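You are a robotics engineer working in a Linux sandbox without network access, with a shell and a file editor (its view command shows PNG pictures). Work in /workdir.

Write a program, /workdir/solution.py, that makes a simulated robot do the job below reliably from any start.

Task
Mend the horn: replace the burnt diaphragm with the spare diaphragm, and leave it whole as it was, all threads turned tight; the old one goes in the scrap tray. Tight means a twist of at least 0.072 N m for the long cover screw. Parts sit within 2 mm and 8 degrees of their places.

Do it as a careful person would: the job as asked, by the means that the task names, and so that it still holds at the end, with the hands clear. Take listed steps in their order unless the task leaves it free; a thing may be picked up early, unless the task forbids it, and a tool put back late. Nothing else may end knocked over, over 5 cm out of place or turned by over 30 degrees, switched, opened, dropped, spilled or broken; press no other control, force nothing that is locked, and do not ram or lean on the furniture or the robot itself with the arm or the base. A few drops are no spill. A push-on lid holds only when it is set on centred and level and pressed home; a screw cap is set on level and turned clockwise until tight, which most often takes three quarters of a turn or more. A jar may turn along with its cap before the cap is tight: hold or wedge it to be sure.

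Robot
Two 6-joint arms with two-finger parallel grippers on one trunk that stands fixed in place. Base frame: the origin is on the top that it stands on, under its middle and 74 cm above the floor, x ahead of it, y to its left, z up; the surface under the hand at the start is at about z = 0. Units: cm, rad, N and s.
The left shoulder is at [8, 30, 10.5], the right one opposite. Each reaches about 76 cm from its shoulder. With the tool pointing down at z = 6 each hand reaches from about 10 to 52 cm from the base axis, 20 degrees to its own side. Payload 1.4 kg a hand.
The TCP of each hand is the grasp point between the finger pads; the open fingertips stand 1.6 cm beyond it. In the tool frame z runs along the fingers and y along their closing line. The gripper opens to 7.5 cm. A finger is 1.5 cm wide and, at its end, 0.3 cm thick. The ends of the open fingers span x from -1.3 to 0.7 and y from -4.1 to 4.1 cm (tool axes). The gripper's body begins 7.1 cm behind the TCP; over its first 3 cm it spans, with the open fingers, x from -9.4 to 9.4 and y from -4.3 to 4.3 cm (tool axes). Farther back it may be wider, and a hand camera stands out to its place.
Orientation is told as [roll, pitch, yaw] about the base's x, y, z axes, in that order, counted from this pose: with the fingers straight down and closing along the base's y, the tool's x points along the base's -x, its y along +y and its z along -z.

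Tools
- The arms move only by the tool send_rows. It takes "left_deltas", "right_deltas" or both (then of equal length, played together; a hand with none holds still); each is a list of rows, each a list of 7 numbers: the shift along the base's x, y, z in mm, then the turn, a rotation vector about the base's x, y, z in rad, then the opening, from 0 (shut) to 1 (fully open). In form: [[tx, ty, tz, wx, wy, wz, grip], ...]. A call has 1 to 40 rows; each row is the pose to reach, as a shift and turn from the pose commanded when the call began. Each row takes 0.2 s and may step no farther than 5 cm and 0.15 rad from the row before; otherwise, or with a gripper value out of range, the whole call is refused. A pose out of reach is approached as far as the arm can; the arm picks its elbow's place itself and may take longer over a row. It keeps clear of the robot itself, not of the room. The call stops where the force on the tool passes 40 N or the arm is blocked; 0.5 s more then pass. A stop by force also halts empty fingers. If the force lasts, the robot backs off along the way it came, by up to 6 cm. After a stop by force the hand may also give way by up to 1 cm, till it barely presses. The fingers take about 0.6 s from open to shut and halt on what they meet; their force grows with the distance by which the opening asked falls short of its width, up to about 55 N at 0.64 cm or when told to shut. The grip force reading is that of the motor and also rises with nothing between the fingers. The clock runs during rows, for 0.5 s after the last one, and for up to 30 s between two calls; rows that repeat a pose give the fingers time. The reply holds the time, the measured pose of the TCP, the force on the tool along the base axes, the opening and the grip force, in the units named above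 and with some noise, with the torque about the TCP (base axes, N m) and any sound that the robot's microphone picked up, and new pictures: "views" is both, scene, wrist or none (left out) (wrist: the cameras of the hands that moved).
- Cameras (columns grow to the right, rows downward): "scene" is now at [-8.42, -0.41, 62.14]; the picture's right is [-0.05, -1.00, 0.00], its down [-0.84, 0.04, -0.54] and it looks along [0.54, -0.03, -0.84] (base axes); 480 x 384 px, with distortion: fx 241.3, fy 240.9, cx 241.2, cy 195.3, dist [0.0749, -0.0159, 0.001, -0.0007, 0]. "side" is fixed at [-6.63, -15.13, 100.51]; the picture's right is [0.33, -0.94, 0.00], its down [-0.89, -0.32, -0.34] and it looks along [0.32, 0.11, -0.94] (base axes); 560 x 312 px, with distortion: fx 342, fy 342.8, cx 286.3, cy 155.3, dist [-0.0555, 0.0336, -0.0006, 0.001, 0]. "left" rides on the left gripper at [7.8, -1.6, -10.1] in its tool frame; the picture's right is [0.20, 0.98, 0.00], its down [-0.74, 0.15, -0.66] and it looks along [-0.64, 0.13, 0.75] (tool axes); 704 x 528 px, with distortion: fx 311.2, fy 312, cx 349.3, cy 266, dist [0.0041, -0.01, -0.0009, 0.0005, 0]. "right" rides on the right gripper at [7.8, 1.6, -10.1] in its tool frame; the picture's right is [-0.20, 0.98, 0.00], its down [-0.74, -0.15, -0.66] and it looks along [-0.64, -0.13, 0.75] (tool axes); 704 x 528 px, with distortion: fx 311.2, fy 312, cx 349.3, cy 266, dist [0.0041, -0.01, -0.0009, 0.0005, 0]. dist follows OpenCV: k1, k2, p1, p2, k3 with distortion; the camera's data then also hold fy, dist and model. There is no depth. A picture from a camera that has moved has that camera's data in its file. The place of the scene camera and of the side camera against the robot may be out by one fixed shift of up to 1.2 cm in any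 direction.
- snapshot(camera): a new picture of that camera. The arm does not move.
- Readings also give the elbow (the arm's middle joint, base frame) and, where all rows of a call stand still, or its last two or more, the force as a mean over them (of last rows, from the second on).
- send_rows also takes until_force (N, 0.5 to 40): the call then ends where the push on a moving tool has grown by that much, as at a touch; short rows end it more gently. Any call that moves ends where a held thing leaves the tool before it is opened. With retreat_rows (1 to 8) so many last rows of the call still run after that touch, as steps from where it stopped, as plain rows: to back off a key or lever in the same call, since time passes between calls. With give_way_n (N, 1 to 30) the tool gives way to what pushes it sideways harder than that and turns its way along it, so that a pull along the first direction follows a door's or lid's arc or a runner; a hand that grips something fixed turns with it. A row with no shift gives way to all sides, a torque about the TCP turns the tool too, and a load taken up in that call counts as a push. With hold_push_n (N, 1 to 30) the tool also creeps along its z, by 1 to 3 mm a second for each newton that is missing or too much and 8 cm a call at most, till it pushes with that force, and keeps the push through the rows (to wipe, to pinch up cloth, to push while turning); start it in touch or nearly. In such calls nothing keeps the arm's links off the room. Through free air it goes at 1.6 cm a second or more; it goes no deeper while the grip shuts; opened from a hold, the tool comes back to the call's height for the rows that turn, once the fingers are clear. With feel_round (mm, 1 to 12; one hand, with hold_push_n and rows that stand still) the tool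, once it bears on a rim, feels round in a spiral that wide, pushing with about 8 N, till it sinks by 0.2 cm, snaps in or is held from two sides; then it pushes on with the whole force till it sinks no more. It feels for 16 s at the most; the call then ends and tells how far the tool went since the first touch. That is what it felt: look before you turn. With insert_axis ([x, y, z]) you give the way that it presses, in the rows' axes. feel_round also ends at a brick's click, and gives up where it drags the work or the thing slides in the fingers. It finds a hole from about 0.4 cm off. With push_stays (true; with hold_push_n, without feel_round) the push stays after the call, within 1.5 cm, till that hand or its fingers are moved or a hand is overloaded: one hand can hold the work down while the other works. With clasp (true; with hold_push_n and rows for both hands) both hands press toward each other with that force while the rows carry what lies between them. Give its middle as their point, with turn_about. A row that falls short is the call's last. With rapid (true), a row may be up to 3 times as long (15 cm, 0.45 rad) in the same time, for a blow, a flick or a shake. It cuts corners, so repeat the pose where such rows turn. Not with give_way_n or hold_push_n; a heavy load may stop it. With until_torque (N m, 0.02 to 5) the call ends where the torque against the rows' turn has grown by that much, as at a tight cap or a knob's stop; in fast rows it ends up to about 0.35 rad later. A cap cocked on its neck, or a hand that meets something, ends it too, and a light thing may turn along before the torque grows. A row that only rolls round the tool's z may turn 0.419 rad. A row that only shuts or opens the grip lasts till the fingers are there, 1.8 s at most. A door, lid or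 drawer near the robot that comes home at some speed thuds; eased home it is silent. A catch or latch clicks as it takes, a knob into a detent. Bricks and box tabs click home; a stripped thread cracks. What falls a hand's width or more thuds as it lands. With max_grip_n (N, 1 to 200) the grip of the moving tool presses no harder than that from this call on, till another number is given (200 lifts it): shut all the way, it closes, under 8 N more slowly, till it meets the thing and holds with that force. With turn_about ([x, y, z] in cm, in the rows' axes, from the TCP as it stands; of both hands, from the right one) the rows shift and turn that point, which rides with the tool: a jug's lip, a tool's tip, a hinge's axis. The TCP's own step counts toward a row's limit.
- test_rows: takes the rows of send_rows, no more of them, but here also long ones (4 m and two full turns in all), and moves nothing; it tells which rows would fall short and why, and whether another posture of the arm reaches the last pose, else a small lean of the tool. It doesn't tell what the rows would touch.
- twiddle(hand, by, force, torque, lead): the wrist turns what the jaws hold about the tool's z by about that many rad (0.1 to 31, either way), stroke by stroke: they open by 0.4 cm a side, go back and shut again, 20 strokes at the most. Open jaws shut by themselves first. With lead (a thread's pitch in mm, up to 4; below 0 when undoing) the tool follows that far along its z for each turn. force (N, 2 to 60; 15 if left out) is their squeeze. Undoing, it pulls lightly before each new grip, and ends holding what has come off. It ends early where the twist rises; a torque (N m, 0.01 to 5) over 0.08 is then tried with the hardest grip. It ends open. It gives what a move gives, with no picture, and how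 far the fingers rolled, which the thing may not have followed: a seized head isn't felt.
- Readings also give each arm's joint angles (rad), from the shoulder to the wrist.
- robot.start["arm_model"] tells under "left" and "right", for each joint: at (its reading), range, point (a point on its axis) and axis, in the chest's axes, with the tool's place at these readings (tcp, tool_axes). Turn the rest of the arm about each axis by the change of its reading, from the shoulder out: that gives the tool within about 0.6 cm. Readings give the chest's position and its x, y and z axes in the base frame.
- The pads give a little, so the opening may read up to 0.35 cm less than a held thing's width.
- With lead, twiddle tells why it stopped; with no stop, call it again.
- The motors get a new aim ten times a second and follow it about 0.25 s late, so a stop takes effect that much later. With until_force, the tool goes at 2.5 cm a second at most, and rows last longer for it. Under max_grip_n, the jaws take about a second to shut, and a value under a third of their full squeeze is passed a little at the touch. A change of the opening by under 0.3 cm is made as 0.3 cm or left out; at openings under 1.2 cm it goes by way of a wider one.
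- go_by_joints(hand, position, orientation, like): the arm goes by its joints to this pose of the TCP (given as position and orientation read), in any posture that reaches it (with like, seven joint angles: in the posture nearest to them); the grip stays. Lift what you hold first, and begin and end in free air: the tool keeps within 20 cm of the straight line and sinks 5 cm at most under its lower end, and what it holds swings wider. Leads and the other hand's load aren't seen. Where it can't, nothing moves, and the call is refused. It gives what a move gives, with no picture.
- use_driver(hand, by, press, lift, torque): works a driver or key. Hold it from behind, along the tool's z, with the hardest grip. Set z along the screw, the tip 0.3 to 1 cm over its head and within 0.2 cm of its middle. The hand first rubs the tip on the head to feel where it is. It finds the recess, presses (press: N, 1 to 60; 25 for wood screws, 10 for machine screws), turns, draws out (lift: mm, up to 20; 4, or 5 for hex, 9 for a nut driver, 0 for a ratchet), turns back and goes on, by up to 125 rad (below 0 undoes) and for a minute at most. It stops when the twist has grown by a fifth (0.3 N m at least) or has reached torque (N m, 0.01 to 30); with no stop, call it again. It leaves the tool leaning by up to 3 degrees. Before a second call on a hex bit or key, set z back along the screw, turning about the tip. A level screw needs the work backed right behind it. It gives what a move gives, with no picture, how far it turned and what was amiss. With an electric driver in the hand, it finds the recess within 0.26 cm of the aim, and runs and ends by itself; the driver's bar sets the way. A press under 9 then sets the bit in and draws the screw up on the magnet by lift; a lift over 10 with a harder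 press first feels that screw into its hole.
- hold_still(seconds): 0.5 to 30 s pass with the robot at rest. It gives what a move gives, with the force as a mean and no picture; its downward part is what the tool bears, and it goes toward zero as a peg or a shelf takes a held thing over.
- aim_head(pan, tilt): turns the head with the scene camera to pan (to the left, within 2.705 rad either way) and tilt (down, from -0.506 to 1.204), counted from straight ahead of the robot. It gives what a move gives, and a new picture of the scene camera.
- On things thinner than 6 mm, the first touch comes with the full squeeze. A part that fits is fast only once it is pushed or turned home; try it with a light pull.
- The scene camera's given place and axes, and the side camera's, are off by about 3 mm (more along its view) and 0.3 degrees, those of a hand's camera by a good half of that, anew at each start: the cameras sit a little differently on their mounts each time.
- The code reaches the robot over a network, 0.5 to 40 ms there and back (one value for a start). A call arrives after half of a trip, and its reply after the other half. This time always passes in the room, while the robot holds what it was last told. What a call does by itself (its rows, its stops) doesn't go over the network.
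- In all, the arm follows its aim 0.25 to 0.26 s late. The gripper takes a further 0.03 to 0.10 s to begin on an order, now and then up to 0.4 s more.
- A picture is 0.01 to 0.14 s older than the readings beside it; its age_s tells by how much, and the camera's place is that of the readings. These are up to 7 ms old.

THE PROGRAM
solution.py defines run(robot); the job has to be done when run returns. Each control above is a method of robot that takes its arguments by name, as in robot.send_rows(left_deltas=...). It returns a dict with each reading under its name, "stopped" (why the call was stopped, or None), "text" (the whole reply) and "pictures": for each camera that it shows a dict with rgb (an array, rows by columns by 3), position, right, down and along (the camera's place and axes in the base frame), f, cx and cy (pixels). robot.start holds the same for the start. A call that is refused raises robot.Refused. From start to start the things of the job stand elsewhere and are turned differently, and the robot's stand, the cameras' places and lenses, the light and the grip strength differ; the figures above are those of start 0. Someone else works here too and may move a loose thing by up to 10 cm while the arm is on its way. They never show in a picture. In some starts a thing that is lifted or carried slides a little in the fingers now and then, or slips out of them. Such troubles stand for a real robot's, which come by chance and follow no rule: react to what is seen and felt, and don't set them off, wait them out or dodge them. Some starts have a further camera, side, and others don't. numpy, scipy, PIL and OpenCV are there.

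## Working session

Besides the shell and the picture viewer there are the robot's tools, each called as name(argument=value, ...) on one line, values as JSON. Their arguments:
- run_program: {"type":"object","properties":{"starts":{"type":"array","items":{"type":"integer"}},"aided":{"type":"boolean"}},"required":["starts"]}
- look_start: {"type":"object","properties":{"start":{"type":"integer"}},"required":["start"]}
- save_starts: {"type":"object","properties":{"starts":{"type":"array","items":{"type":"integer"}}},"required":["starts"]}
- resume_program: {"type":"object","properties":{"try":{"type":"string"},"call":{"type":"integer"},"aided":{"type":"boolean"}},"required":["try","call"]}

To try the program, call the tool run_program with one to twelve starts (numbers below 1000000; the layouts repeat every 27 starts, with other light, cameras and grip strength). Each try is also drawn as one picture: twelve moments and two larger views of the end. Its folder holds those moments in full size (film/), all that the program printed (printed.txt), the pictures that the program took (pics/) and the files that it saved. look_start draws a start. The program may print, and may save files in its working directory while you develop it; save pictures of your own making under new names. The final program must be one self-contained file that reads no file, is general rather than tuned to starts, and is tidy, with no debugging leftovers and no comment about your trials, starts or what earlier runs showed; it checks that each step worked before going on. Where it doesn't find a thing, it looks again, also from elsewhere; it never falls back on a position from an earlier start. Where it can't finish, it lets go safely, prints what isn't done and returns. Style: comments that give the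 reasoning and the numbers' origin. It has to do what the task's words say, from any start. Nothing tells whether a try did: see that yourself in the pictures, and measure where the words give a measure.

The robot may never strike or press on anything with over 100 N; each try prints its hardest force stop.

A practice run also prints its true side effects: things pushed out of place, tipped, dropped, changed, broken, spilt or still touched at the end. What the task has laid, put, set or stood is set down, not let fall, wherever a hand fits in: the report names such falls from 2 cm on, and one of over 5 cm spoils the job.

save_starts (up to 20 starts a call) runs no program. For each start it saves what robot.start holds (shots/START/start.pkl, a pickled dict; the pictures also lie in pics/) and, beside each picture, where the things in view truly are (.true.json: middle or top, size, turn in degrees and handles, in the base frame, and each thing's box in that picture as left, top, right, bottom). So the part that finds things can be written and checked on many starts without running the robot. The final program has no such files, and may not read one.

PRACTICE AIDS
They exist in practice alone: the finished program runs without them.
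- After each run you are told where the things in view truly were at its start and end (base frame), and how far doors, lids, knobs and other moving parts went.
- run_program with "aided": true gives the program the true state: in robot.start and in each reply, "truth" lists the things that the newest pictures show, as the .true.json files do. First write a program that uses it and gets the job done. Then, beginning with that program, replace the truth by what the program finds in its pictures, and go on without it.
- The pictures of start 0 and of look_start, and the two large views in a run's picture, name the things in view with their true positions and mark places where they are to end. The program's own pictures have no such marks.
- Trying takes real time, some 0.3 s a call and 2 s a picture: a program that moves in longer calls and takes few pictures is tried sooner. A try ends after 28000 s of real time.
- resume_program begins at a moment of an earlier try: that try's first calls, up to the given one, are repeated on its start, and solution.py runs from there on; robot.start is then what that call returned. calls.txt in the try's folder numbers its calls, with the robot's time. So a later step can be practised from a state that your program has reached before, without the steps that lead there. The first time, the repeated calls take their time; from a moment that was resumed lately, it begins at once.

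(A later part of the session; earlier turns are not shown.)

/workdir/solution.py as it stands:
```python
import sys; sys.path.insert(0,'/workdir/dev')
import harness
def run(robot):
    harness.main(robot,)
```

```bash
cd /workdir; cat src/c_arm.py
```

```text
# ---------------------------------------------------------------- what is known of the arms and things

class GiveUp(Exception):
    """A step that can't be finished."""


class Dropped(GiveUp):
    """A held thing has left the fingers."""


class HeldDown(GiveUp):
    """The cover doesn't come up because a screw is in its thread."""


class Belief:
    """One Kalman filter over the errors of both arms' readings and the poses of the things."""

    def __init__(self):
        self.members, self.cov = [], np.zeros((0, 0))

    def join(self, member, spread):
        """Take in a member with independent errors of that spread; gives its place in the filter."""
        place = slice(len(self.cov), len(self.cov) + len(spread))
        self.cov = np.pad(self.cov, (0, len(spread)))
        self.cov[place, place] = np.diag(np.square(spread))
        self.members.append(member)
        return place

    def update(self, G, doubt, step, doubt_after):
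        """Take in a fit that moved the six numbers G @ errors by step and narrowed their doubt."""
        gain = self.cov @ G.T @ np.linalg.inv(doubt)
        self.cov -= gain @ (doubt - doubt_after) @ gain.T
        self.cov = (self.cov + self.cov.T) / 2
        change = gain @ step
        for member in self.members:
            member.correct(change[member.place])


def carried(A, B):
    """The matrix that turns a nudge of pose A into that of a pose B which rides on it."""
    D = inv(B) @ A
    R = D[:3, :3]
    return np.block([[R, np.cross(D[:3, 3], R.T).T], [np.zeros((3, 3)), R]])


class Thing:
    """A thing with its model. It stands in the room, or rides on a holder: a hand or another thing."""

    def __init__(self, belief, name, solids):
        self.belief, self.name, self.solids = belief, name, solids
        self.corners = np.vstack([solid.corners() for solid in solids])
        self.holder, self.local, self.last_seen = None, None, None
        self.place = belief.join(self, np.zeros(6))

    @property
    def pose(self):
        return self.local if self.holder is None else self.holder.pose @ self.local

    @property
    def found(self):
        return self.local is not None and getattr(self.holder, 'found', True)

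    def correct(self, change):
        if self.local is not None:
            self.local = nudge(self.local, change)

    def slopes(self):
        """The nudge of its pose for each error in the filter."""
        G = np.zeros((6, len(self.belief.cov)))
        G[:, self.place] = np.eye(6)
        return G if self.holder is None else G + carried(self.holder.pose, self.pose) @ self.holder.slopes()

    def put(self, pose, spread, holder=None):
        """Forget what was known: it is within spread of pose, in its holder's axes if it has one."""
        self.holder, self.local = holder, pose
        self.belief.cov[self.place], self.belief.cov[:, self.place] = 0, 0
        self.loosen(spread)

    def hand_to(self, holder):
        """From now on it rides on holder (None: it stands), from where it is believed to be."""
        pose, G = self.pose, self.slopes()
        if holder is not None:
            G = G - carried(holder.pose, pose) @ holder.slopes()
        F = np.eye(len(self.belief.cov))
        F[self.place] = G
        self.belief.cov = F @ self.belief.cov @ F.T
        self.holder, self.local = holder, pose if holder is None else inv(holder.pose) @ pose

    def scatter(self, spread, in_fingers=False):
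        """The covariance of a move of that spread, in its own axes or in its hand's about the pinch."""
        A = carried(shift(*PINCH), self.local) if in_fingers else np.eye(6)
        return A * np.square(spread) @ A.T

    def loosen(self, spread, in_fingers=False):
        self.belief.cov[self.place, self.place] += self.scatter(spread, in_fingers)


# ---------------------------------------------------------------- the arms

SHOULDER = np.eye(6)[1]
PINCH = np.array([0, 0, 1.2])       # the middle of the finger pads in the tool's axes
WRIST = np.array([-4.4, 0, -16.6])  # where the last two joints' axes meet


def hand_spheres(mirror, width, tips):
    """Spheres (x, y, z, radius in the tool's axes) that fill fingers, body, camera and wrist."""
    spheres = [(x, y, -8.7, 1.7) for x in (-7.8, -5.4, -3, -.8) for y in (-2.8, 0, 2.8)]
    spheres += [(7.8, 1.6 * mirror, -10.1, 3), (3.5, 0, -12, 2.5), (-4.4, 0, -12.5, 4.5), (-4.4, 0, -17, 5.5)]
    for z in (1.6, -.6, -2.6, -4.6, -6.4)[0 if tips else 1:]:
        # A finger is a wedge that widens by 0.93 cm and thickens by 0.27 cm for each cm from its tip.
        back, radius = -.8 - .93 * (1.8 - z), .15 + .135 * (1.8 - z)
        spheres += [(x, side * (width / 2 + radius), z, radius) for side in (-1, 1)
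                    for x in np.linspace(back + radius, .7 - radius, int(-back / 2) + 2)]
    return np.array(spheres)


class Arm:
    """One arm: where its hand truly is, and how to get it to a pose in spite of its soft joints."""

    # A joint moves only once its aim leads it by about this much (measured in small steps).
    PLAY = np.array([6.5, 13, 12, 7, 5, 5]) * 1e-3
    # No weight rests on the first joint's gear, so the arm trails that motor by this much (seen by camera).
    BACKLASH = .0025
    # Stiffness in N cm / rad, from how far each joint gives under the driver's weight.
    STIFFNESS = np.array([80, 80, 80, 10, 10, 10]) * 100.
    COUNT = .0015       # a turn below this can't be told from none
    SHORT = 14          # nearer the shoulder than this, its arc meets the table at over 30 degrees from plumb

    def __init__(self, robot, belief, side):
        self.robot, self.belief, self.side = robot, belief, side
        self.mirror = 1 if side == 'right' else -1
        model = robot.start['arm_model'][side]
        chest = frame(np.array(robot.start['chest axes']).T, robot.start['chest position'])
        self.joints = [k for k, axis in enumerate(model['axis']) if any(axis)]
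        self.zero, self.limits, points, axes = (np.array(model[k], float)[self.joints]
                                                for k in ('at', 'range', 'point', 'axis'))
        self.points = apply(chest, points)
        self.axes = axes @ chest[:3, :3].T / np.linalg.norm(axes, axis=1, keepdims=True)
        u, _, vt = np.linalg.svd(np.array(model['tool_axes'], float).T)
        self.home = chest @ frame(u @ vt, model['tcp'])
        # Each joint truly stands at its reading + an offset + a share of its travel + a give under load
        # + a share of its backlash.
        self.errors = np.zeros(24)
        self.place = belief.join(self, np.r_[[.015, .025, .025, .045, .045, .045], [.02] * 6, [5e-5] * 6, [.4] * 6])
        self.forces = {}        # name: (point in the tool's axes, force of the hand on it in the base's axes)
        self.other, self.held, self.held_width = None, None, 0.
        self.q, self.slack, self.trim = self.zero, np.zeros(6), np.zeros(6)
        self.read(robot.start)
        self.opening, self.aim = min(1., self.width / 7.5), self.q + self.slack
        view = View(robot.start['pictures'][side])
        self.mount = fit_mount(view, inv(self.chain(self.q)[0]) @ view.pose, self.mirror, self.width)

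    def read(self, reply, aims=()):
        # The joints read in steps of 0.1 degree; the pose, read to 0.1 mm and 1 mrad, refines them.
        q = np.array(reply[self.side + '_joint angles'])[self.joints]
        roll, pitch, yaw = reply[self.side + '_orientation']
        turn = rot(yaw * UP) @ rot([0, pitch, 0]) @ rot([roll, 0, 0]) @ np.diag([-1., 1., -1.])
        T, J = self.chain(q)
        weight = np.r_[[.006] * 3, [.0004] * 3] ** -2
        miss = gap(T, frame(turn, reply[self.side + '_position']))
        q = q + np.linalg.solve(J.T * weight @ J + np.eye(6) / .0006 ** 2, J.T * weight @ miss)
        # The aims on the way here tell on which side of the backlash the arm was left.
        swing, before = self.q[0], self.slack[0]
        for aim in aims:
            swing = np.clip(swing, *(aim[0] - self.trim[0] + self.PLAY[0] * np.array([-1, 1])))
        self.slack[0] = np.clip(q[0] - swing, -self.BACKLASH, self.BACKLASH)
        q = q - self.slack
        # What the error model leaves out grows with the way travelled.
        self.loosen(.004 * np.sqrt(abs(q - self.q)) + .15 * abs(self.slack[0] - before) * np.eye(6)[0])
        self.q, self.width, self.reply = q, reply[self.side + '_gripper_width'], reply

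    def correct(self, change):
        self.errors += change

    def loosen(self, spread):
        """Allow for a change of that spread in the joints' offsets."""
        offsets = self.place.start + np.arange(6)
        self.belief.cov[offsets, offsets] += np.square(spread)

    def links(self, q):
        """The tool's pose at joint angles q, and a point and the axis of each joint."""
        T, points, axes = np.eye(4), [], []
        for point, axis, turn in zip(self.points, self.axes, q - self.zero):
            points.append(apply(T, point))
            axes.append(T[:3, :3] @ axis)
            R = rot(axis * turn)
            T = T @ frame(R, point - R @ point)
        return T @ self.home, np.array(points), np.array(axes)

    def chain(self, q):
        """The tool's pose at joint angles q, and its nudge for each joint's turn."""
        T, points, axes = self.links(q)
        return T, np.vstack([(np.cross(axes, T[:3, 3] - points) @ T[:3, :3]).T, (axes @ T[:3, :3]).T])

    def torques(self, q):
        if not self.forces:
            return np.zeros(6)
        T, J = self.chain(q)
        local = [(point, T[:3, :3].T @ force) for point, force in self.forces.values()]
        return J.T @ sum(np.r_[force, np.cross(point, force)] for point, force in local)

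    def terms(self, q):
        return np.array([np.ones(6), q - self.zero, self.torques(q), self.slack])

    def angles(self, q):
        return q + (self.errors.reshape(4, 6) * self.terms(q)).sum(0)

    def truly(self, q):
        return self.chain(self.angles(q))

    @property
    def pose(self):
        return self.truly(self.q)[0]

    def slopes(self):
        G = np.zeros((6, len(self.belief.cov)))
        J = self.truly(self.q)[1]
        G[:, self.place] = np.hstack([J * term for term in self.terms(self.q)])
        return G

    def solve(self, goal, q=None):
        """The readings at which the hand truly is at goal, or None if it is out of reach."""
        q = self.q if q is None else q
        weight = np.r_[1, 1, 1, 20, 20, 20]
        for _ in range(12):
            T, J = self.truly(q)
            miss, J = gap(T, goal) * weight, J * weight[:, None]
            if np.linalg.norm(miss) < .003:
                return q
            step = np.linalg.solve(J.T @ J + .05 * np.eye(6), J.T @ miss)
            # 0.05 rad short of the limits leaves room for the aim to lead the joint.
            q = np.clip(q + step / max(1, abs(step).max() / .5), self.limits[:, 0] + .05, self.limits[:, 1] - .05)
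        return None

    def bearing(self, point):
        """The heading from the arm's foot to a point."""
        return np.arctan2(point[1] - self.points[0, 1], point[0] - self.points[0, 0])

    def range_of(self, pose):
        """The level distance from the arm's foot to a pose."""
        return np.linalg.norm(pose[:2, 3] - self.points[0, :2])

    def folded(self, bearing):
        """Readings with the hand 18 cm out and 28 cm up, leaning by 45 degrees: above all on the table."""
        return np.array([bearing * self.mirror, -.68, 1.75, 1.29, np.pi / 2, 0])

    def reach(self, goal):
        """Like solve, but whatever the arm's present posture.

        The first guess is in closed form, from the arm model's build: the shoulder lies 2 cm ahead of
        the foot, three links of 26.4, 25.2 and 7.4 cm swing in one plane, and they end in the wrist.
        """
        wrist = apply(goal, WRIST)
        bearing = self.bearing(wrist)
        R = rot(-bearing * UP) @ goal[:3, :3] * [-1, 1, -1]
        pitch, roll, spin = np.arctan2(R[0, 2], R[2, 2]), np.arcsin(R[1, 2].clip(-1, 1)), np.arctan2(R[1, 0], R[1, 1])
        out = np.linalg.norm((wrist - self.points[0])[:2]) - 2 + 7.4 * np.sin(pitch)
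        up = wrist[2] - self.points[1, 2] + 7.4 * np.cos(pitch)
        cosine = (out ** 2 + up ** 2 - 26.4 ** 2 - 25.2 ** 2) / (2 * 26.4 * 25.2)
        bend = np.arccos(np.clip(cosine, -1, .99))
        shoulder = np.arctan2(out, up) - np.arctan2(25.2 * np.sin(bend), 26.4 + 25.2 * np.cos(bend))
        q = np.array([bearing * self.mirror, shoulder, bend + .24, np.pi + pitch - shoulder - bend - .24,
                      np.pi / 2 + roll * self.mirror, -spin * self.mirror])
        if cosine > 1.05 or (q < self.limits[:, 0] - .05).any() or (q > self.limits[:, 1] + .05).any():
            return None
        return self.solve(goal, q)

    def spheres(self, q, hand, upper_arm=False):
        """The spheres of hand, and spheres along the arm, in the base's axes."""
        T, joints, _ = self.links(self.angles(q))
        arm = [np.linspace(joints[k], joints[k + 1], 7) for k in ((1, 2) if upper_arm else (2,))]
        return np.vstack([np.c_[apply(T, hand[:, :3]), hand[:, 3]], np.c_[np.vstack(arm), [5.] * 7 * len(arm)]])

    def hand(self, load=True):
        spheres = hand_spheres(self.mirror, self.width, True)
        if self.held and load:
            corners = apply(self.held.local, self.held.corners)
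            spheres = np.vstack([spheres, np.c_[corners, np.zeros(len(corners))]])
        return spheres

    def strain(self, q):
        return self.torques(q) / self.STIFFNESS

    def rows(self, start, stop, pace):
        """The number of even steps from start to stop in each of which the hand shifts and turns by less than pace."""
        speeds = np.array([self.chain(at)[1] @ (stop - start) for at in np.linspace(start, stop, 3)])
        return int((np.linalg.norm(speeds.reshape(3, 2, 3), axis=2) / pace).max()) + 1

    def deltas(self, aims):
        """Joint aims as the robot's rows."""
        base = self.chain(self.aim)[0]
        rows = [[*10 * (T[:3, 3] - base[:3, 3]), *rotvec(T[:3, :3] @ base[:3, :3].T), self.opening]
                for T, _ in map(self.chain, aims)]
        return {self.side + '_deltas': np.array(rows).tolist()}

    def permits(self, goal):
        """Whether the robot's guard against meeting itself lets the hand come down to goal."""
        aims = [self.reach(shift(z=rise) @ goal) for rise in (5, 0)]
        return all(aim is not None for aim in aims) and 'short' not in self.robot.test_rows(**self.deltas(aims))['text']

    def send(self, aims, **options):
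        """Play rows through these joint aims. False if the robot cut the move short."""
        # A row may step 5 cm and 0.15 rad at most, so longer steps are split.
        aims = [aim for a, b in zip([self.aim, *aims], aims)
                for aim in np.linspace(a, b, self.rows(a, b, (4.5, .135)) + 1)[1:]]
        for first in range(0, len(aims), 40):
            some = aims[first:first + 40]
            reply = self.robot.send_rows(**self.deltas(some), **options)
            self.read(reply, [] if reply['stopped'] else some)
            self.aim = some[-1]
            for arm in (self, self.other) if reply['stopped'] else ():
                # After a stop the robot aims both arms at where they stand.
                arm.aim = arm.q + arm.slack
            self.other.read(reply)
            if self.held and self.width < self.held_width - .8:
                raise Dropped(f'the {self.held.name} slipped out of the {self.side} hand')
            if self.reply['stopped']:
                return False
            if 'out of reach' in self.reply['text'] and abs(self.lead()).max() > .03:
                self.aim = self.rest()
                return False
        return True

    def lead(self):
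        return self.aim - self.q - self.trim - self.strain(self.q)

    def rest(self):
        """The aim that pulls on no joint, so that none slips."""
        return self.aim - self.lead() + self.slack

    def follow(self, route):
        """Lead the joints through route, each aim ahead by the play in the joint's direction."""
        aims, lead, last, run = [], np.clip(self.lead(), -self.PLAY, self.PLAY), self.q, np.zeros(6)
        for q in route:
            step = np.where(abs(q - last) > self.COUNT / 2, q - last, 0)
            run = np.where(step * run < 0, 0, run) + step
            lead, last = np.where(step, np.sign(step) * self.PLAY, lead), last + step
            aims.append(last + lead + self.trim + self.strain(q))
        if not self.send(aims):
            return False
        # A joint that has run freely should trail its aim by just the play; what is left over is an offset.
        excess = np.clip(self.lead() - np.sign(run) * self.PLAY, -self.PLAY, self.PLAY)
        self.trim += .3 * excess * (abs(run) > 10 * self.COUNT)
        return True

    def glide(self, stops, pace=2.5):
        """Move through these readings, the hand pace cm a row at most."""
        route, q = [], self.q
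        for stop in stops:
            rows = self.rows(q, stop, (pace, .04 * pace))
            # The first row is split as it also takes up the play, the last so that the joints catch up.
            steps = [.4, *range(1, rows), *(rows - np.array([.4, .15, .04, 0]))]
            route += [q + (stop - q) * step / rows for step in steps]
            q = stop
        return self.follow(route)

    def go(self, goal, pace=1.5):
        """A short move to a pose."""
        stop = self.solve(goal)
        if stop is None:
            raise GiveUp(f'the {self.side} hand can not reach {goal[:3, 3].round(1)}')
        return self.glide([stop], pace)

    def settle(self, goal, within, turn, point=PINCH, tries=10):
        """Correct till a point (tool axes) is within those bounds (base axes) of its place at goal.

        Each joint that is moved lands a reading step or two off, and more if it has to turn back,
        so of all sets of joints the one is moved that promises the smallest miss.
        """
        scale, drag = 1 / np.r_[within, [turn] * 3], 0
        for attempt in range(tries + 1):
            T, J = self.truly(self.q)
            weights = np.kron(np.eye(2), T[:3, :3]) * scale[:, None]
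            J = weights @ carried(T, T @ shift(*point)) @ J
            miss = weights @ gap(T @ shift(*point), goal @ shift(*point))
            if abs(miss).max() < 1 or attempt == tries:
                return abs(miss).max() < 1
            lead, options = self.lead() - drag, []
            for chosen in list(itertools.product((0, 1), repeat=6))[1:]:
                A = J * chosen
                step = np.linalg.solve(A.T @ A + np.eye(6) / .03 ** 2, A.T @ miss)
                slack = abs(np.sign(step) * self.PLAY - lead)
                scatter = (A ** 2).sum(0) @ (.5 * self.COUNT + .06 * slack) ** 2
                options.append((np.sum((miss - A @ step) ** 2) + scatter, chosen, step))
            _, chosen, step = min(options)
            eased, before = np.clip(lead, -.6 * self.PLAY, .6 * self.PLAY), self.q
            self.send([self.aim - lead + np.where(chosen, .85 * step + np.sign(step) * self.PLAY, eased)] * 2)
            # A joint that stuck, or trails by more than the play, is led by that much more next time.
            lead, moved = self.lead() - drag, self.q - before
            way = np.sign(moved) * (abs(moved) > 1.5 * self.COUNT) * chosen
            excess = np.where(way, .5 * (lead - way * self.PLAY), lead - np.clip(lead, -self.PLAY, self.PLAY))
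            drag += np.clip(excess, -self.PLAY, self.PLAY)

    def lever(self, q, point):
        """How far a point (tool axes) rises for each rad of the shoulder."""
        T, J = self.truly(q)
        return T[2, :3] @ (carried(T, T @ shift(*point)) @ J)[:3, 1]

    def above(self, goal, rise, point=PINCH):
        """The pose from which a dip of that much ends at goal."""
        q = self.reach(goal)
        if q is None or abs(self.lever(q, point)) < self.SHORT:
            return shift(z=rise) @ goal
        return self.truly(q + SHOULDER * rise / self.lever(q, point))[0]

    def dip(self, rise, point=PINCH):
        """Raise or lower a point (tool axes) by the shoulder alone; gives how far it fell short.

        The shoulder is about level with the work, so this is a nearly plumb move, and as the other
        joints stay at rest it has none of their sideways scatter. It pushes with some 5 N at most.
        It takes the last 5 mm in two further steps so as not to overshoot.
        """
        lever, start = self.lever(self.q, point), self.q
        if abs(lever) < self.SHORT:
            plumb = shift(z=rise) @ self.pose
            self.go(plumb, pace=.8)
            return (plumb - self.pose)[2, 3] * np.sign(rise)
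        goal, way = self.q[1] + rise / lever, np.sign(rise / lever)
        aim = self.rest() + SHOULDER * way * self.PLAY[1]
        for share in (max(.5, 1 - .5 / max(abs(rise), .01)), .7, 1):
            turn = share * (goal - self.q[1])
            if turn * way < self.COUNT / 2:
                break
            rows = np.linspace(0, turn, int(abs(turn * lever) / .4) + 2)[1:]
            if not self.send([aim + SHOULDER * row for row in [*rows, rows[-1]]]) or way * self.lead()[1] > .035:
                break
            # Another joint that has crept meanwhile is drawn back.
            aim = np.where(SHOULDER, self.aim, self.rest() + 2 * (start - self.q))
        return (goal - self.q[1]) * way * abs(lever)

    def grip(self, width, **options):
        self.opening = float(np.clip(width / 7.5, 0, 1))
        # Under a force limit the fingers may still be on their way when a call ends.
        for _ in range(5):
            before = self.width
            self.send([self.rest()] * 3, **options)
            if min(abs(self.width - width), abs(self.width - before)) < .15:
                break

    def let_go(self, width, gently=False):
        """Open the hand; if gently, the squeeze is eased off first, so that a light part isn't flicked away."""
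        self.held, self.forces = None, {}
        if gently:
            self.grip(self.width + .1)
        self.grip(width)

    def view(self):
        self.send([self.aim], views='wrist')
        view = View(self.reply['pictures'][self.side])
        hide_gripper(view, self.mount, self.mirror, self.width)
        view.pose = self.pose @ self.mount
        return view
```

```bash
cd /workdir; cat src/e_bench.py
```

```text
# ---------------------------------------------------------------- finding things and moving among them

FLAT = np.array([0, 0, .02, .003, .003, 0])     # how well a thing on the table keeps to its plane
ASLANT = np.array([0, 0, .5, .12, .12, 0])      # the same for a part that may lie on something or lean on it
NUDGE = np.array([.8, .8, 0, 0, 0, .1])         # how far a touch may push a thing along the table
SLIP = np.repeat([.4, .1], 3)                   # how far a thing may shift on what it stands on
SLIDE = np.array([.12, .02, .12, .01, .03, .01])    # the same in the fingers, where it mostly swings about the pinch
LEAFLET_FACE = np.array([-.85, 0, .53])         # the leaflet leans back by a little over 30 degrees
WALL = 4.5                                      # from the table's left end to the wall beside it


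class Bench:
    """The arms and the things on the table."""

    def __init__(self, robot):
        self.robot, self.belief = robot, Belief()
        self.arms = self.left, self.right = [Arm(robot, self.belief, side) for side in ('left', 'right')]
        self.left.other, self.right.other = self.right, self.left
        self.things = {name: Thing(self.belief, name, solids) for name, solids in MODELS.items()}
        self.horn, self.cover, self.ring, self.burnt, self.spare, self.driver, self.block, self.tray, self.pad = \
            list(self.things.values())[:9]
        self.diaphragms = self.burnt, self.spare
        self.false_leads, self.left_end = [], np.inf

    @property
    def back(self):
        """How far ahead the table is free: the leaflet stands behind the horn and its parts, a finger's breadth off."""
        return max((thing.pose[0, 3] + (11 if thing is self.horn else 5.5) for thing in self.known()
                    if thing is self.horn or thing.name in PARTS), default=70)

    def known(self, *but):
        return [thing for thing in self.things.values() if thing.found and thing not in but]

    def making_way(self, arm):
        """The other arm, unless it holds something: plans need not mind where it is now."""
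        return [] if arm.other.held else [arm.other]

    def picture(self, arm):
        view, other = arm.view(), arm.other
        hide_spheres(view, other.spheres(other.q, other.hand(load=False), True))
        return view

    def overview(self):
        """The head camera's picture of the whole table, with the arms swung out of its way."""
        for arm in self.arms:
            self.travel(arm, arm.folded(-.8 * arm.mirror))
        view = View(self.robot.aim_head(pan=-.15, tilt=.95)['pictures']['scene'])
        for arm in self.arms:
            hide_spheres(view, arm.spheres(arm.q, arm.hand(load=False), True))
        return view

    def fit(self, view, arm, thing, again=False):
        """Refine a thing's pose by a picture from that hand; False if it isn't seen."""
        camera = inv(arm.pose @ arm.mount)
        guess, others = camera @ thing.pose, [(t.solids, camera @ t.pose) for t in self.known(thing)]
        G = thing.slopes() - carried(arm.pose, thing.pose) @ arm.slopes()
        # The models and the camera's mount are good to about 0.2 mm and 0.1 degree.
        doubt = G @ self.belief.cov @ G.T + np.diag(np.repeat([.02, .002], 3) ** 2)
        fit, upset = Fit(view, thing.solids, guess, doubt, others), (0, np.zeros(6))
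        keyed = thing in (self.cover, *self.diaphragms)
        turn = tab_turn(view, thing.solids, fit.pose, others) if keyed and not again else 0
        if turn:
            thing.local = thing.local @ turned(turn + gap(guess, fit.pose)[5])
            thing.loosen([0, 0, 0, 0, 0, .04])
            return self.fit(view, arm, thing, again=True)
        # Where that fits poorly, a joint may have jumped across its backlash, as it does when its load
        # changes sides; or the thing may have been nudged or have slid in the fingers.
        unsure = [a for a in self.arms if a not in view.gauged and abs(G[:, a.place]).max() > 1e-6]
        joints = np.hstack([np.zeros((6, 0)), *(G[:, a.place][:, :6] for a in unsure)])
        jump = 2 * Arm.BACKLASH
        doubt = doubt + jump ** 2 * joints @ joints.T
        held = thing.holder in self.arms
        for move in [np.zeros(6)] * bool(unsure) + [4 * SLIDE if held else SLIP if thing.holder else NUDGE]:
            if fit.share < .85:
                wider = Fit(view, thing.solids, guess, doubt + thing.scatter(move, held), others)
                if wider.sound() and wider.count > 1.2 * fit.count + 3:
                    fit, upset = wider, (jump, move)
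        if not fit.sound():
            return False
        view.gauged += unsure
        for jumper in unsure:
            jumper.loosen(upset[0])
        thing.loosen(upset[1], held)
        self.belief.update(G, fit.prior, gap(guess, fit.pose), fit.doubt)
        thing.last_seen = thing.pose
        return True

    def see(self, arm, *things):
        """Take a picture with that hand and refine these things by it; gives those that were seen."""
        view = self.picture(arm)
        return [thing for thing in things if self.fit(view, arm, thing)]

    def see_turn(self, arm, thing, pivot, limit):
        """Look for a thing that may have turned, by up to limit degrees, about an upright through its point pivot."""
        view = self.picture(arm)
        camera, doubt = inv(view.pose), thing.scatter([.4, .4, .2, .01, .01, .06])
        riders = [t for t in self.known() if t.holder is thing]
        others = [(t.solids, camera @ t.pose) for t in self.known(thing, *riders)]

        def tried(move):
            T = camera @ thing.pose @ move
            return Fit(view, thing.solids, T, doubt, others + [(t.solids, T @ t.local) for t in riders])

        still = tried(np.eye(4))
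        if still.share < .85:
            fits = [tried(shift(*pivot) @ turned(turn) @ inv(shift(*pivot)))
                    for turn in np.radians(range(-limit, limit, 10))]
            best = max(fits, key=lambda fit: fit.share * fit.sound())
            if best.share > max(still.share, .7):
                thing.correct(gap(camera @ thing.pose, best.pose) * [1, 1, 0, 0, 0, 1])
                thing.loosen([.3, .3, 0, 0, 0, .03])
        return self.fit(view, arm, thing)

    def leads(self, view, label, thing):
        """The poses from which a fit of a thing is worth trying."""
        if thing in self.diaphragms:
            leads = [lead @ turned(turn) for lead in dark_rings(view, [2.3], thing is self.spare)[:5]
                     for turn in (0, -.3, .3)]
        elif thing is self.ring:
            # It mirrors the table, but the shadow along it makes a dark ring.
            leads = [upright(lead[:3, 3], yaw_of(thing.last_seen)) for lead in dark_rings(view, [1.9, 2.4, 2.9])
                     if np.linalg.norm((lead - thing.last_seen)[:2, 3]) < 18]
        elif thing is self.horn and self.cover.holder is not thing:
            # With no colour to go by, the 10 cm round its last place are combed.
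            leads = [upright([*thing.last_seen[:2, 3] + step, 0], yaw_of(thing.last_seen))
                     for step in itertools.product((0, -4, 4, -8, 8, -12, 12), repeat=2)]
        else:
            colour, spot, areas, turns = SIGNS[thing.name]
            yaw = yaw_of(thing.pose) if thing is self.cover else 0
            leads = [upright(place, yaw + np.radians(turn)) @ shift(*-np.array(spot))
                     for place in patches(view, label, colour, spot[2], areas) for turn in turns]
        return [lead for lead in leads if self.may_stand(thing, lead)]

    def may_stand(self, thing, pose):
        """Whether a place is in reach, not taken by something else and not yet looked at in vain."""
        place = pose[:3, 3]
        return (min(arm.range_of(pose) for arm in self.arms) < 56
                and all(solid.distance(place[None])[0] > 1 for solid in FIXTURES)
                and all(np.linalg.norm(place - lead) > 3 for t, lead in self.false_leads if t is thing)
                and all(solid.distance(apply(inv(t.pose), [place + .6 * UP]))[0] > .3
                        for t in self.known(thing, self.pad, self.tray) if t.holder is None for solid in t.solids))

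    def search(self, view, thing):
        """Look all over a picture for a thing that stands on the table; False if it isn't there."""
        label, camera = labels(view), inv(view.pose)
        riders = [t for t in self.things.values() if t.holder is thing]
        others = [(t.solids, camera @ t.pose) for t in self.known(thing, *riders)]
        small = thing in (self.ring, *self.diaphragms)
        rest = ASLANT if small or thing is self.cover else FLAT
        doubt = np.diag(np.array([1.5, 1.5, .6, .03, .03, .3]) ** 2 + rest ** 2)
        best, pose = .35, None
        for lead in self.leads(view, label, thing):
            T = camera @ lead
            if small and T[2, 3] > 50:
                # From this far its edges blur together, so the lead is taken on trust if it is in sight.
                if pose is None and cast(others, apply(T, [UP]))[0][0] > 1:
                    pose = lead
                continue
            fit = Fit(view, thing.solids, T, doubt, others + [(t.solids, T @ t.local) for t in riders])
            if fit.share > best and fit.count > 15:
                scene = [(thing.solids, fit.pose), *((t.solids, fit.pose @ t.local) for t in riders)]
                rating = fit.share * agreement(view, label, scene)
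                if rating > best:
                    best, pose = rating, view.pose @ fit.pose
        if pose is not None:
            # The head camera's place may be out by 1.2 cm, and a hand's as much before its first look.
            thing.put(upright([*pose[:2, 3], 0], yaw_of(pose)), rest + [1.2, 1.2, 0, 0, 0, .1])
        return pose is not None

    def hunt(self, thing):
        """Find a thing with the head camera or else with the hands', which also see behind the horn."""
        if self.search(self.overview(), thing):
            return
        for swing, arm in itertools.product((1., .4, -.3), self.arms):
            if not arm.held:
                self.travel(arm, arm.folded(swing * arm.mirror) + [0, .14, .05, 0, 0, 0])
                view = self.picture(arm)
                if thing is not self.horn and self.horn.found:
                    self.fit(view, arm, self.horn)
                    view.pose = arm.pose @ arm.mount
                if self.search(view, thing):
                    return
        raise GiveUp(f'the {thing.name} is nowhere to be seen')

    def viewpoints(self, arm, thing):
        """Readings from which that hand's camera has a clear sight of a thing, the nearest first."""
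        middle = apply(thing.pose, (thing.corners.min(0) + thing.corners.max(0)) / 2)
        others = [(t.solids, t.pose) for t in self.known(thing, arm.held) if t.holder is not thing]
        others.append(([Drum('black', 8, (0, 17), arm.points[0, :2])], np.eye(4)))     # the arm's own shoulder
        # A load hides the middle of the picture, so a hand that holds something looks past it.
        aside = 8 if arm.held else 0
        stances = (.3, 2, 11), (.3, 4, 16), (.6, 9, 16), (.6, 13, 22), (.6, 14, 26), (.1, -1, 9)
        for (tilt, back, height), swing in itertools.product(stances, (0, .6, -.6, 1.2, -1.2)):
            pose = upright([*middle[:2], 0], arm.bearing(middle) + swing) @ hand_pose([-back, aside, height], 0, tilt)
            q, eye = arm.reach(pose), (pose @ arm.mount)[:3, 3]
            if q is not None and self.room(arm, [q], ignore=self.making_way(arm))[0] > 3:
                rays = middle + [[2, 0, 0], [-2, 0, 0], [0, 2, 0], [0, -2, 0]] - eye
                if cast([(solids, shift(*-eye) @ T) for solids, T in others], rays)[0].min() > .95:
                    yield q

    def inspect(self, thing, *arms):
        """Look at a standing thing with the first of arms that can, and find it again if it isn't there."""
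        self.false_leads = []
        for _ in range(4):
            for arm, q in itertools.islice(((arm, q) for arm in arms for q in self.viewpoints(arm, thing)), 2):
                self.stand_back(arm.other)
                self.travel(arm, q)
                view, before = self.picture(arm), thing.pose
                # A diaphragm's round outline fits at any turn, so its turn is always sought anew.
                if thing not in self.diaphragms and self.fit(view, arm, thing):
                    return
                if self.search(view, thing) and self.fit(view, arm, thing):
                    if np.linalg.norm(gap(before, thing.pose)[:2]) < 4:
                        return
                    break
            else:
                self.false_leads.append((thing, thing.pose[:3, 3]))
                self.hunt(thing)
        raise GiveUp(f'the {thing.name} can not be seen well')

    def room(self, arm, readings, hand=None, ignore=()):
        """At each of these readings, the least distance from the arm and its load to anything else."""
        hand, other = arm.hand() if hand is None else hand, arm.other
        spheres = np.array([arm.spheres(q, hand) for q in readings])
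        points = spheres[..., :3].reshape(-1, 3)
        gaps = [points[:, 2], self.left_end + WALL - points[:, 1], (points - [self.back, 0, 0]) @ LEAFLET_FACE]
        gaps += [solid.distance(points) for solid in FIXTURES]
        if other not in ignore:
            # The robot itself keeps its arms about 2 cm farther apart than they need.
            far = other.spheres(other.q, other.hand(), True)
            gaps.append((cdist(points, far[:, :3]) - far[:, 3]).min(1) - 2)
        for thing in self.known(arm.held, other.held, *ignore):
            local = apply(inv(thing.pose), points)
            gaps += [solid.distance(local) for solid in thing.solids]
        return (np.min(gaps, 0).reshape(len(readings), -1) - spheres[..., 3]).min(1)

    def way(self, arm, stop):
        """A short way to the readings stop that keeps 2 cm from everything, or less only near its ends."""
        ends = arm.q, stop
        rooms = self.room(arm, ends)

        def free(a, b):
            readings = np.linspace(a, b, int(abs(b - a).max() / .05) + 2)
            near = np.min([room + 8 * abs(readings - end).max(1) for room, end in zip(rooms, ends)], 0)
            return (self.room(arm, readings) > np.minimum(near, 2.2) - .2).all()

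        def turnings(q, draws):
            lifted = [q - SHOULDER * lift for lift in (0, .12, .25, .4)]
            drawn_in = [q + share * (arm.folded(q[0] * arm.mirror) - q) for share in (.5, 1)]
            drawn = lifted[2] + np.random.default_rng(0).normal(0, [.2, .2, .2, .3, .2, .7], (draws, 6))
            options = np.clip([*lifted, *drawn_in, *drawn], arm.limits[:, 0] + .04, arm.limits[:, 1] - .04)
            return [q, *(option for option in options[1:] if free(q, option))]

        def length(way):
            return np.linalg.norm(np.diff(way, axis=0) * [1, 1, 1, .5, .5, .3], axis=1).sum()

        if free(*ends):
            return [stop]
        for draws in (0, 40):
            ways = [np.array([arm.q, a, b, stop]) for a, b in itertools.product(*(turnings(q, draws) for q in ends))]
            for way in sorted(ways, key=length):
                if free(way[1], way[2]):
                    return [b for a, b in zip(way, way[1:]) if (a != b).any()]
        raise GiveUp(f'there is no free way for the {arm.side} arm')

    def travel(self, arm, goal):
        """Move to a pose or to joint readings, round whatever is in the way."""
        stop = goal if goal.shape == (6,) else arm.reach(goal)
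        if stop is None:
            raise GiveUp(f'the {arm.side} hand can not reach {goal[:3, 3].round(1)}')
        for _ in range(3):
            if abs(stop - arm.q).max() < .025:
                return
            if arm.glide(self.way(arm, stop)):
                # In free air no joint trails by twice its play, unless the robot's aim has shifted.
                arm.trim += arm.lead() - np.clip(arm.lead(), -2 * arm.PLAY, 2 * arm.PLAY)
                return
            if not arm.reply['stopped']:
                # The robot's guard against meeting itself cut the move short: up and outward leads away from that.
                with contextlib.suppress(GiveUp):
                    arm.go(shift(*rot(arm.bearing(arm.pose[:3, 3]) * UP) @ [2, 0, 2]) @ arm.pose)
        raise GiveUp(f'the {arm.side} arm is held up on its way')

    def stand_back(self, arm):
        """Take an empty hand out of the other's way."""
        if not arm.held:
            self.travel(arm, arm.folded(-.3 * arm.mirror))

    def survey(self):
        """Fold the arms away and find what is on the table."""
        for arm in self.arms:
            # Nothing is known yet, so each arm rises in its own plane with its fingers drawn in.
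            arm.grip(1.5)
            arm.glide([arm.q - .45 * SHOULDER, arm.folded(0)])
            arm.grip(7.5)
        self.cover.put(shift(z=PLATE), [.04, .04, .02, .003, .003, .01], self.horn)
        self.driver.put(shift(*STAND), [.15, .15, .03, .02, .02, .1], self.block)
        view = self.overview()
        self.left_end = table_end(view)
        for name in ('horn', 'tool block', 'scrap tray', 'screw block', 'pad', 'bottle', 'spare diaphragm'):
            self.search(view, self.things[name])
        for thing in (self.horn, self.block, self.tray, self.spare):
            if not thing.found:
                self.hunt(thing)
        # The horn is large and plain to see, so it is the best thing to gauge each arm's errors by.
        for arm in self.arms:
            self.inspect(self.horn, arm)
```

```bash
cd /workdir; cat dev/relstat.py; cat dev/scr.py; cat dev/mk.sh; grep -n "STEP\|seat\|Stopped\|FAIL" runs/085_start300/log.txt | cut -c1-170; echo; grep -n "STEP\|seat\|Stopped\|FAIL\|slipped" runs/085_start309/log.txt | cut -c1-170
```

```text
import pickle,glob,sys,re,numpy as np
def T(run,n):
    f=glob.glob('%s/fits/%03d_*.pkl'%(run,n))
    return (pickle.load(open(f[0],'rb')).get('truth') or []) if f else []
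def rel(run,n):
    try:
        c,h=[pickle.load(open('%s/fits/%03d_%s.pkl'%(run,n,k),'rb'))['fit'] for k in('cover','horn')]
    except Exception: return None
    R=np.linalg.inv(h)@c
    return np.r_[R[:2,3]*10,(R[2,3]-7.8)*10,R[:2,2]*57,np.degrees(np.arctan2(R[1,0],R[0,0]))]
for lg in sorted(glob.glob('/workdir/runs/%s*/log.txt'%(sys.argv[1] if len(sys.argv)>1 else ''))):
    run=lg[:-8]; L=open(lg).read().split('\n')
    for i,l in enumerate(L):
        if '= sits(cover' in l:
            ns=[]
            for m in L[i::-1]:
                x=re.match(r'\s*[.X][ wM]? (\d+) l',m)
                if x and int(x[1]) not in ns: ns.append(int(x[1]))
                if len(ns)==2: break
            A,B=T(run,ns[1]),T(run,ns[0])
            c=[t for t in A if 'driver cover' in t['name']]; h=[t for t in B if t['name']=='speaker horn']
            if not c or not h: continue
            S0=[t for t in A if t['name'].endswith('cover screw')]; S=[t for t in B if t['name'].endswith('cover screw')]
            if not S: continue
            spin=[]
            for s in S0:
                t=min(S,key=lambda t:np.linalg.norm(np.subtract(t['centre'],s['centre']))); spin.append('%d%s'%((t['yaw']-s['yaw']+180)%360-180,'t%d'%s['tilt'] if s['tilt']>1 else ''))
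            r=rel(run,ns[1])
            print(run.split('/')[-1].replace('_start','_'),r is not None and ' '.join('%.1f'%x for x in r),'|',*spin,'BAD'*any(s['centre'][2]!=9.4 or s['tilt'] for s in S))
import pickle,glob,sys,numpy as np
# usage: scr.py RUN from to : screws relative to the cover from truth
run=sys.argv[1]; a,b=int(sys.argv[2]),int(sys.argv[3]); seen=set()
for f in sorted(glob.glob('/workdir/runs/%s/fits/*.pkl'%run),key=lambda f:int(f.split('/')[-1].split('_')[0])):
    n=int(f.split('/')[-1].split('_')[0])
    if not a<=n<=b or n in seen: continue
    seen.add(n); T=pickle.load(open(f,'rb'))['truth'] or []
    c=[t for t in T if 'driver cover' in t['name']]
    print(n,c and (c[0]['centre'],c[0]['yaw'],c[0]['tilt']),[(t['name'][-8:],t['centre'],t.get('tilt')) for t in T if 'screw' in t['name'] and 'driver' not in t['name'] and 'block' not in t['name']])
# usage: mk.sh [args of main]
cat > /workdir/solution.py <<EE
import sys; sys.path.insert(0,'/workdir/dev')
import harness
def run(robot):
    harness.main(robot,$1)
EE
1:=== STEP 0 find the things call 0 t 0.0 real 0
18:=== STEP 1 lay the spare diaphragm ready call 15 t 47.2 real 33
49:=== STEP 2 take the driver call 48 t 106.9 real 85
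65:=== STEP 3 undo the cover screws call 68 t 149.6 real 118
170:=== STEP 4 take off the cover call 165 t 280.7 real 328
201:=== STEP 5 take out the ring call 196 t 333.3 real 428
228:=== STEP 6 lay the burnt diaphragm in the scrap tray call 224 t 377.0 real 484
258:=== STEP 7 put in the spare diaphragm call 259 t 433.9 real 561
273: > seat(spare diaphragm) #276 t463
293: < seat True
295:=== STEP 8 put in the ring call 294 t 491.3 real 635
309: > seat(ring) #311 t519
329: < seat True
331:=== STEP 9 put on the cover call 329 t 545.9 real 705
345: > seat(cover) #346 t573
364: < seat True
366:=== STEP 10 set the driver to drive in call 365 t 606.2 real 817
378:=== STEP 11 tighten the cover screws call 388 t 652.6 real 865
619:FAILED tighten the cover screws GiveUp('screw 2 is missing or could not be turned')

1:=== STEP 0 find the things call 0 t 0.0 real 0
18:=== STEP 1 lay the spare diaphragm ready call 15 t 46.5 real 32
49:=== STEP 2 take the driver call 48 t 107.1 real 80
65:=== STEP 3 undo the cover screws call 69 t 149.8 real 111
170:=== STEP 4 take off the cover call 171 t 290.7 real 318
201:=== STEP 5 take out the ring call 201 t 335.7 real 399
228:=== STEP 6 lay the burnt diaphragm in the scrap tray call 228 t 377.2 real 448
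258:=== STEP 7 put in the spare diaphragm call 261 t 436.4 real 518
273: > seat(spare diaphragm) #278 t466
293: < seat True
295:=== STEP 8 put in the ring call 296 t 494.0 real 597
309: > seat(ring) #312 t520
329: < seat True
331:=== STEP 9 put on the cover call 330 t 544.5 real 660
345: > seat(cover) #347 t571
364: < seat False
389: > seat(cover) #384 t626
408: < seat False
433: > seat(cover) #424 t680
452: < seat False
477: > seat(cover) #462 t733
496: < seat False
516:the cover slipped out of the left hand; looking for it
582: > seat(cover) #552 t915
601: < seat True
603:=== STEP 10 set the driver to drive in call 569 t 937.4 real 1323
615:=== STEP 11 tighten the cover screws call 593 t 985.3 real 1383
793:FAILED tighten the cover screws GiveUp('screw 3 is missing or could not be turned')
```

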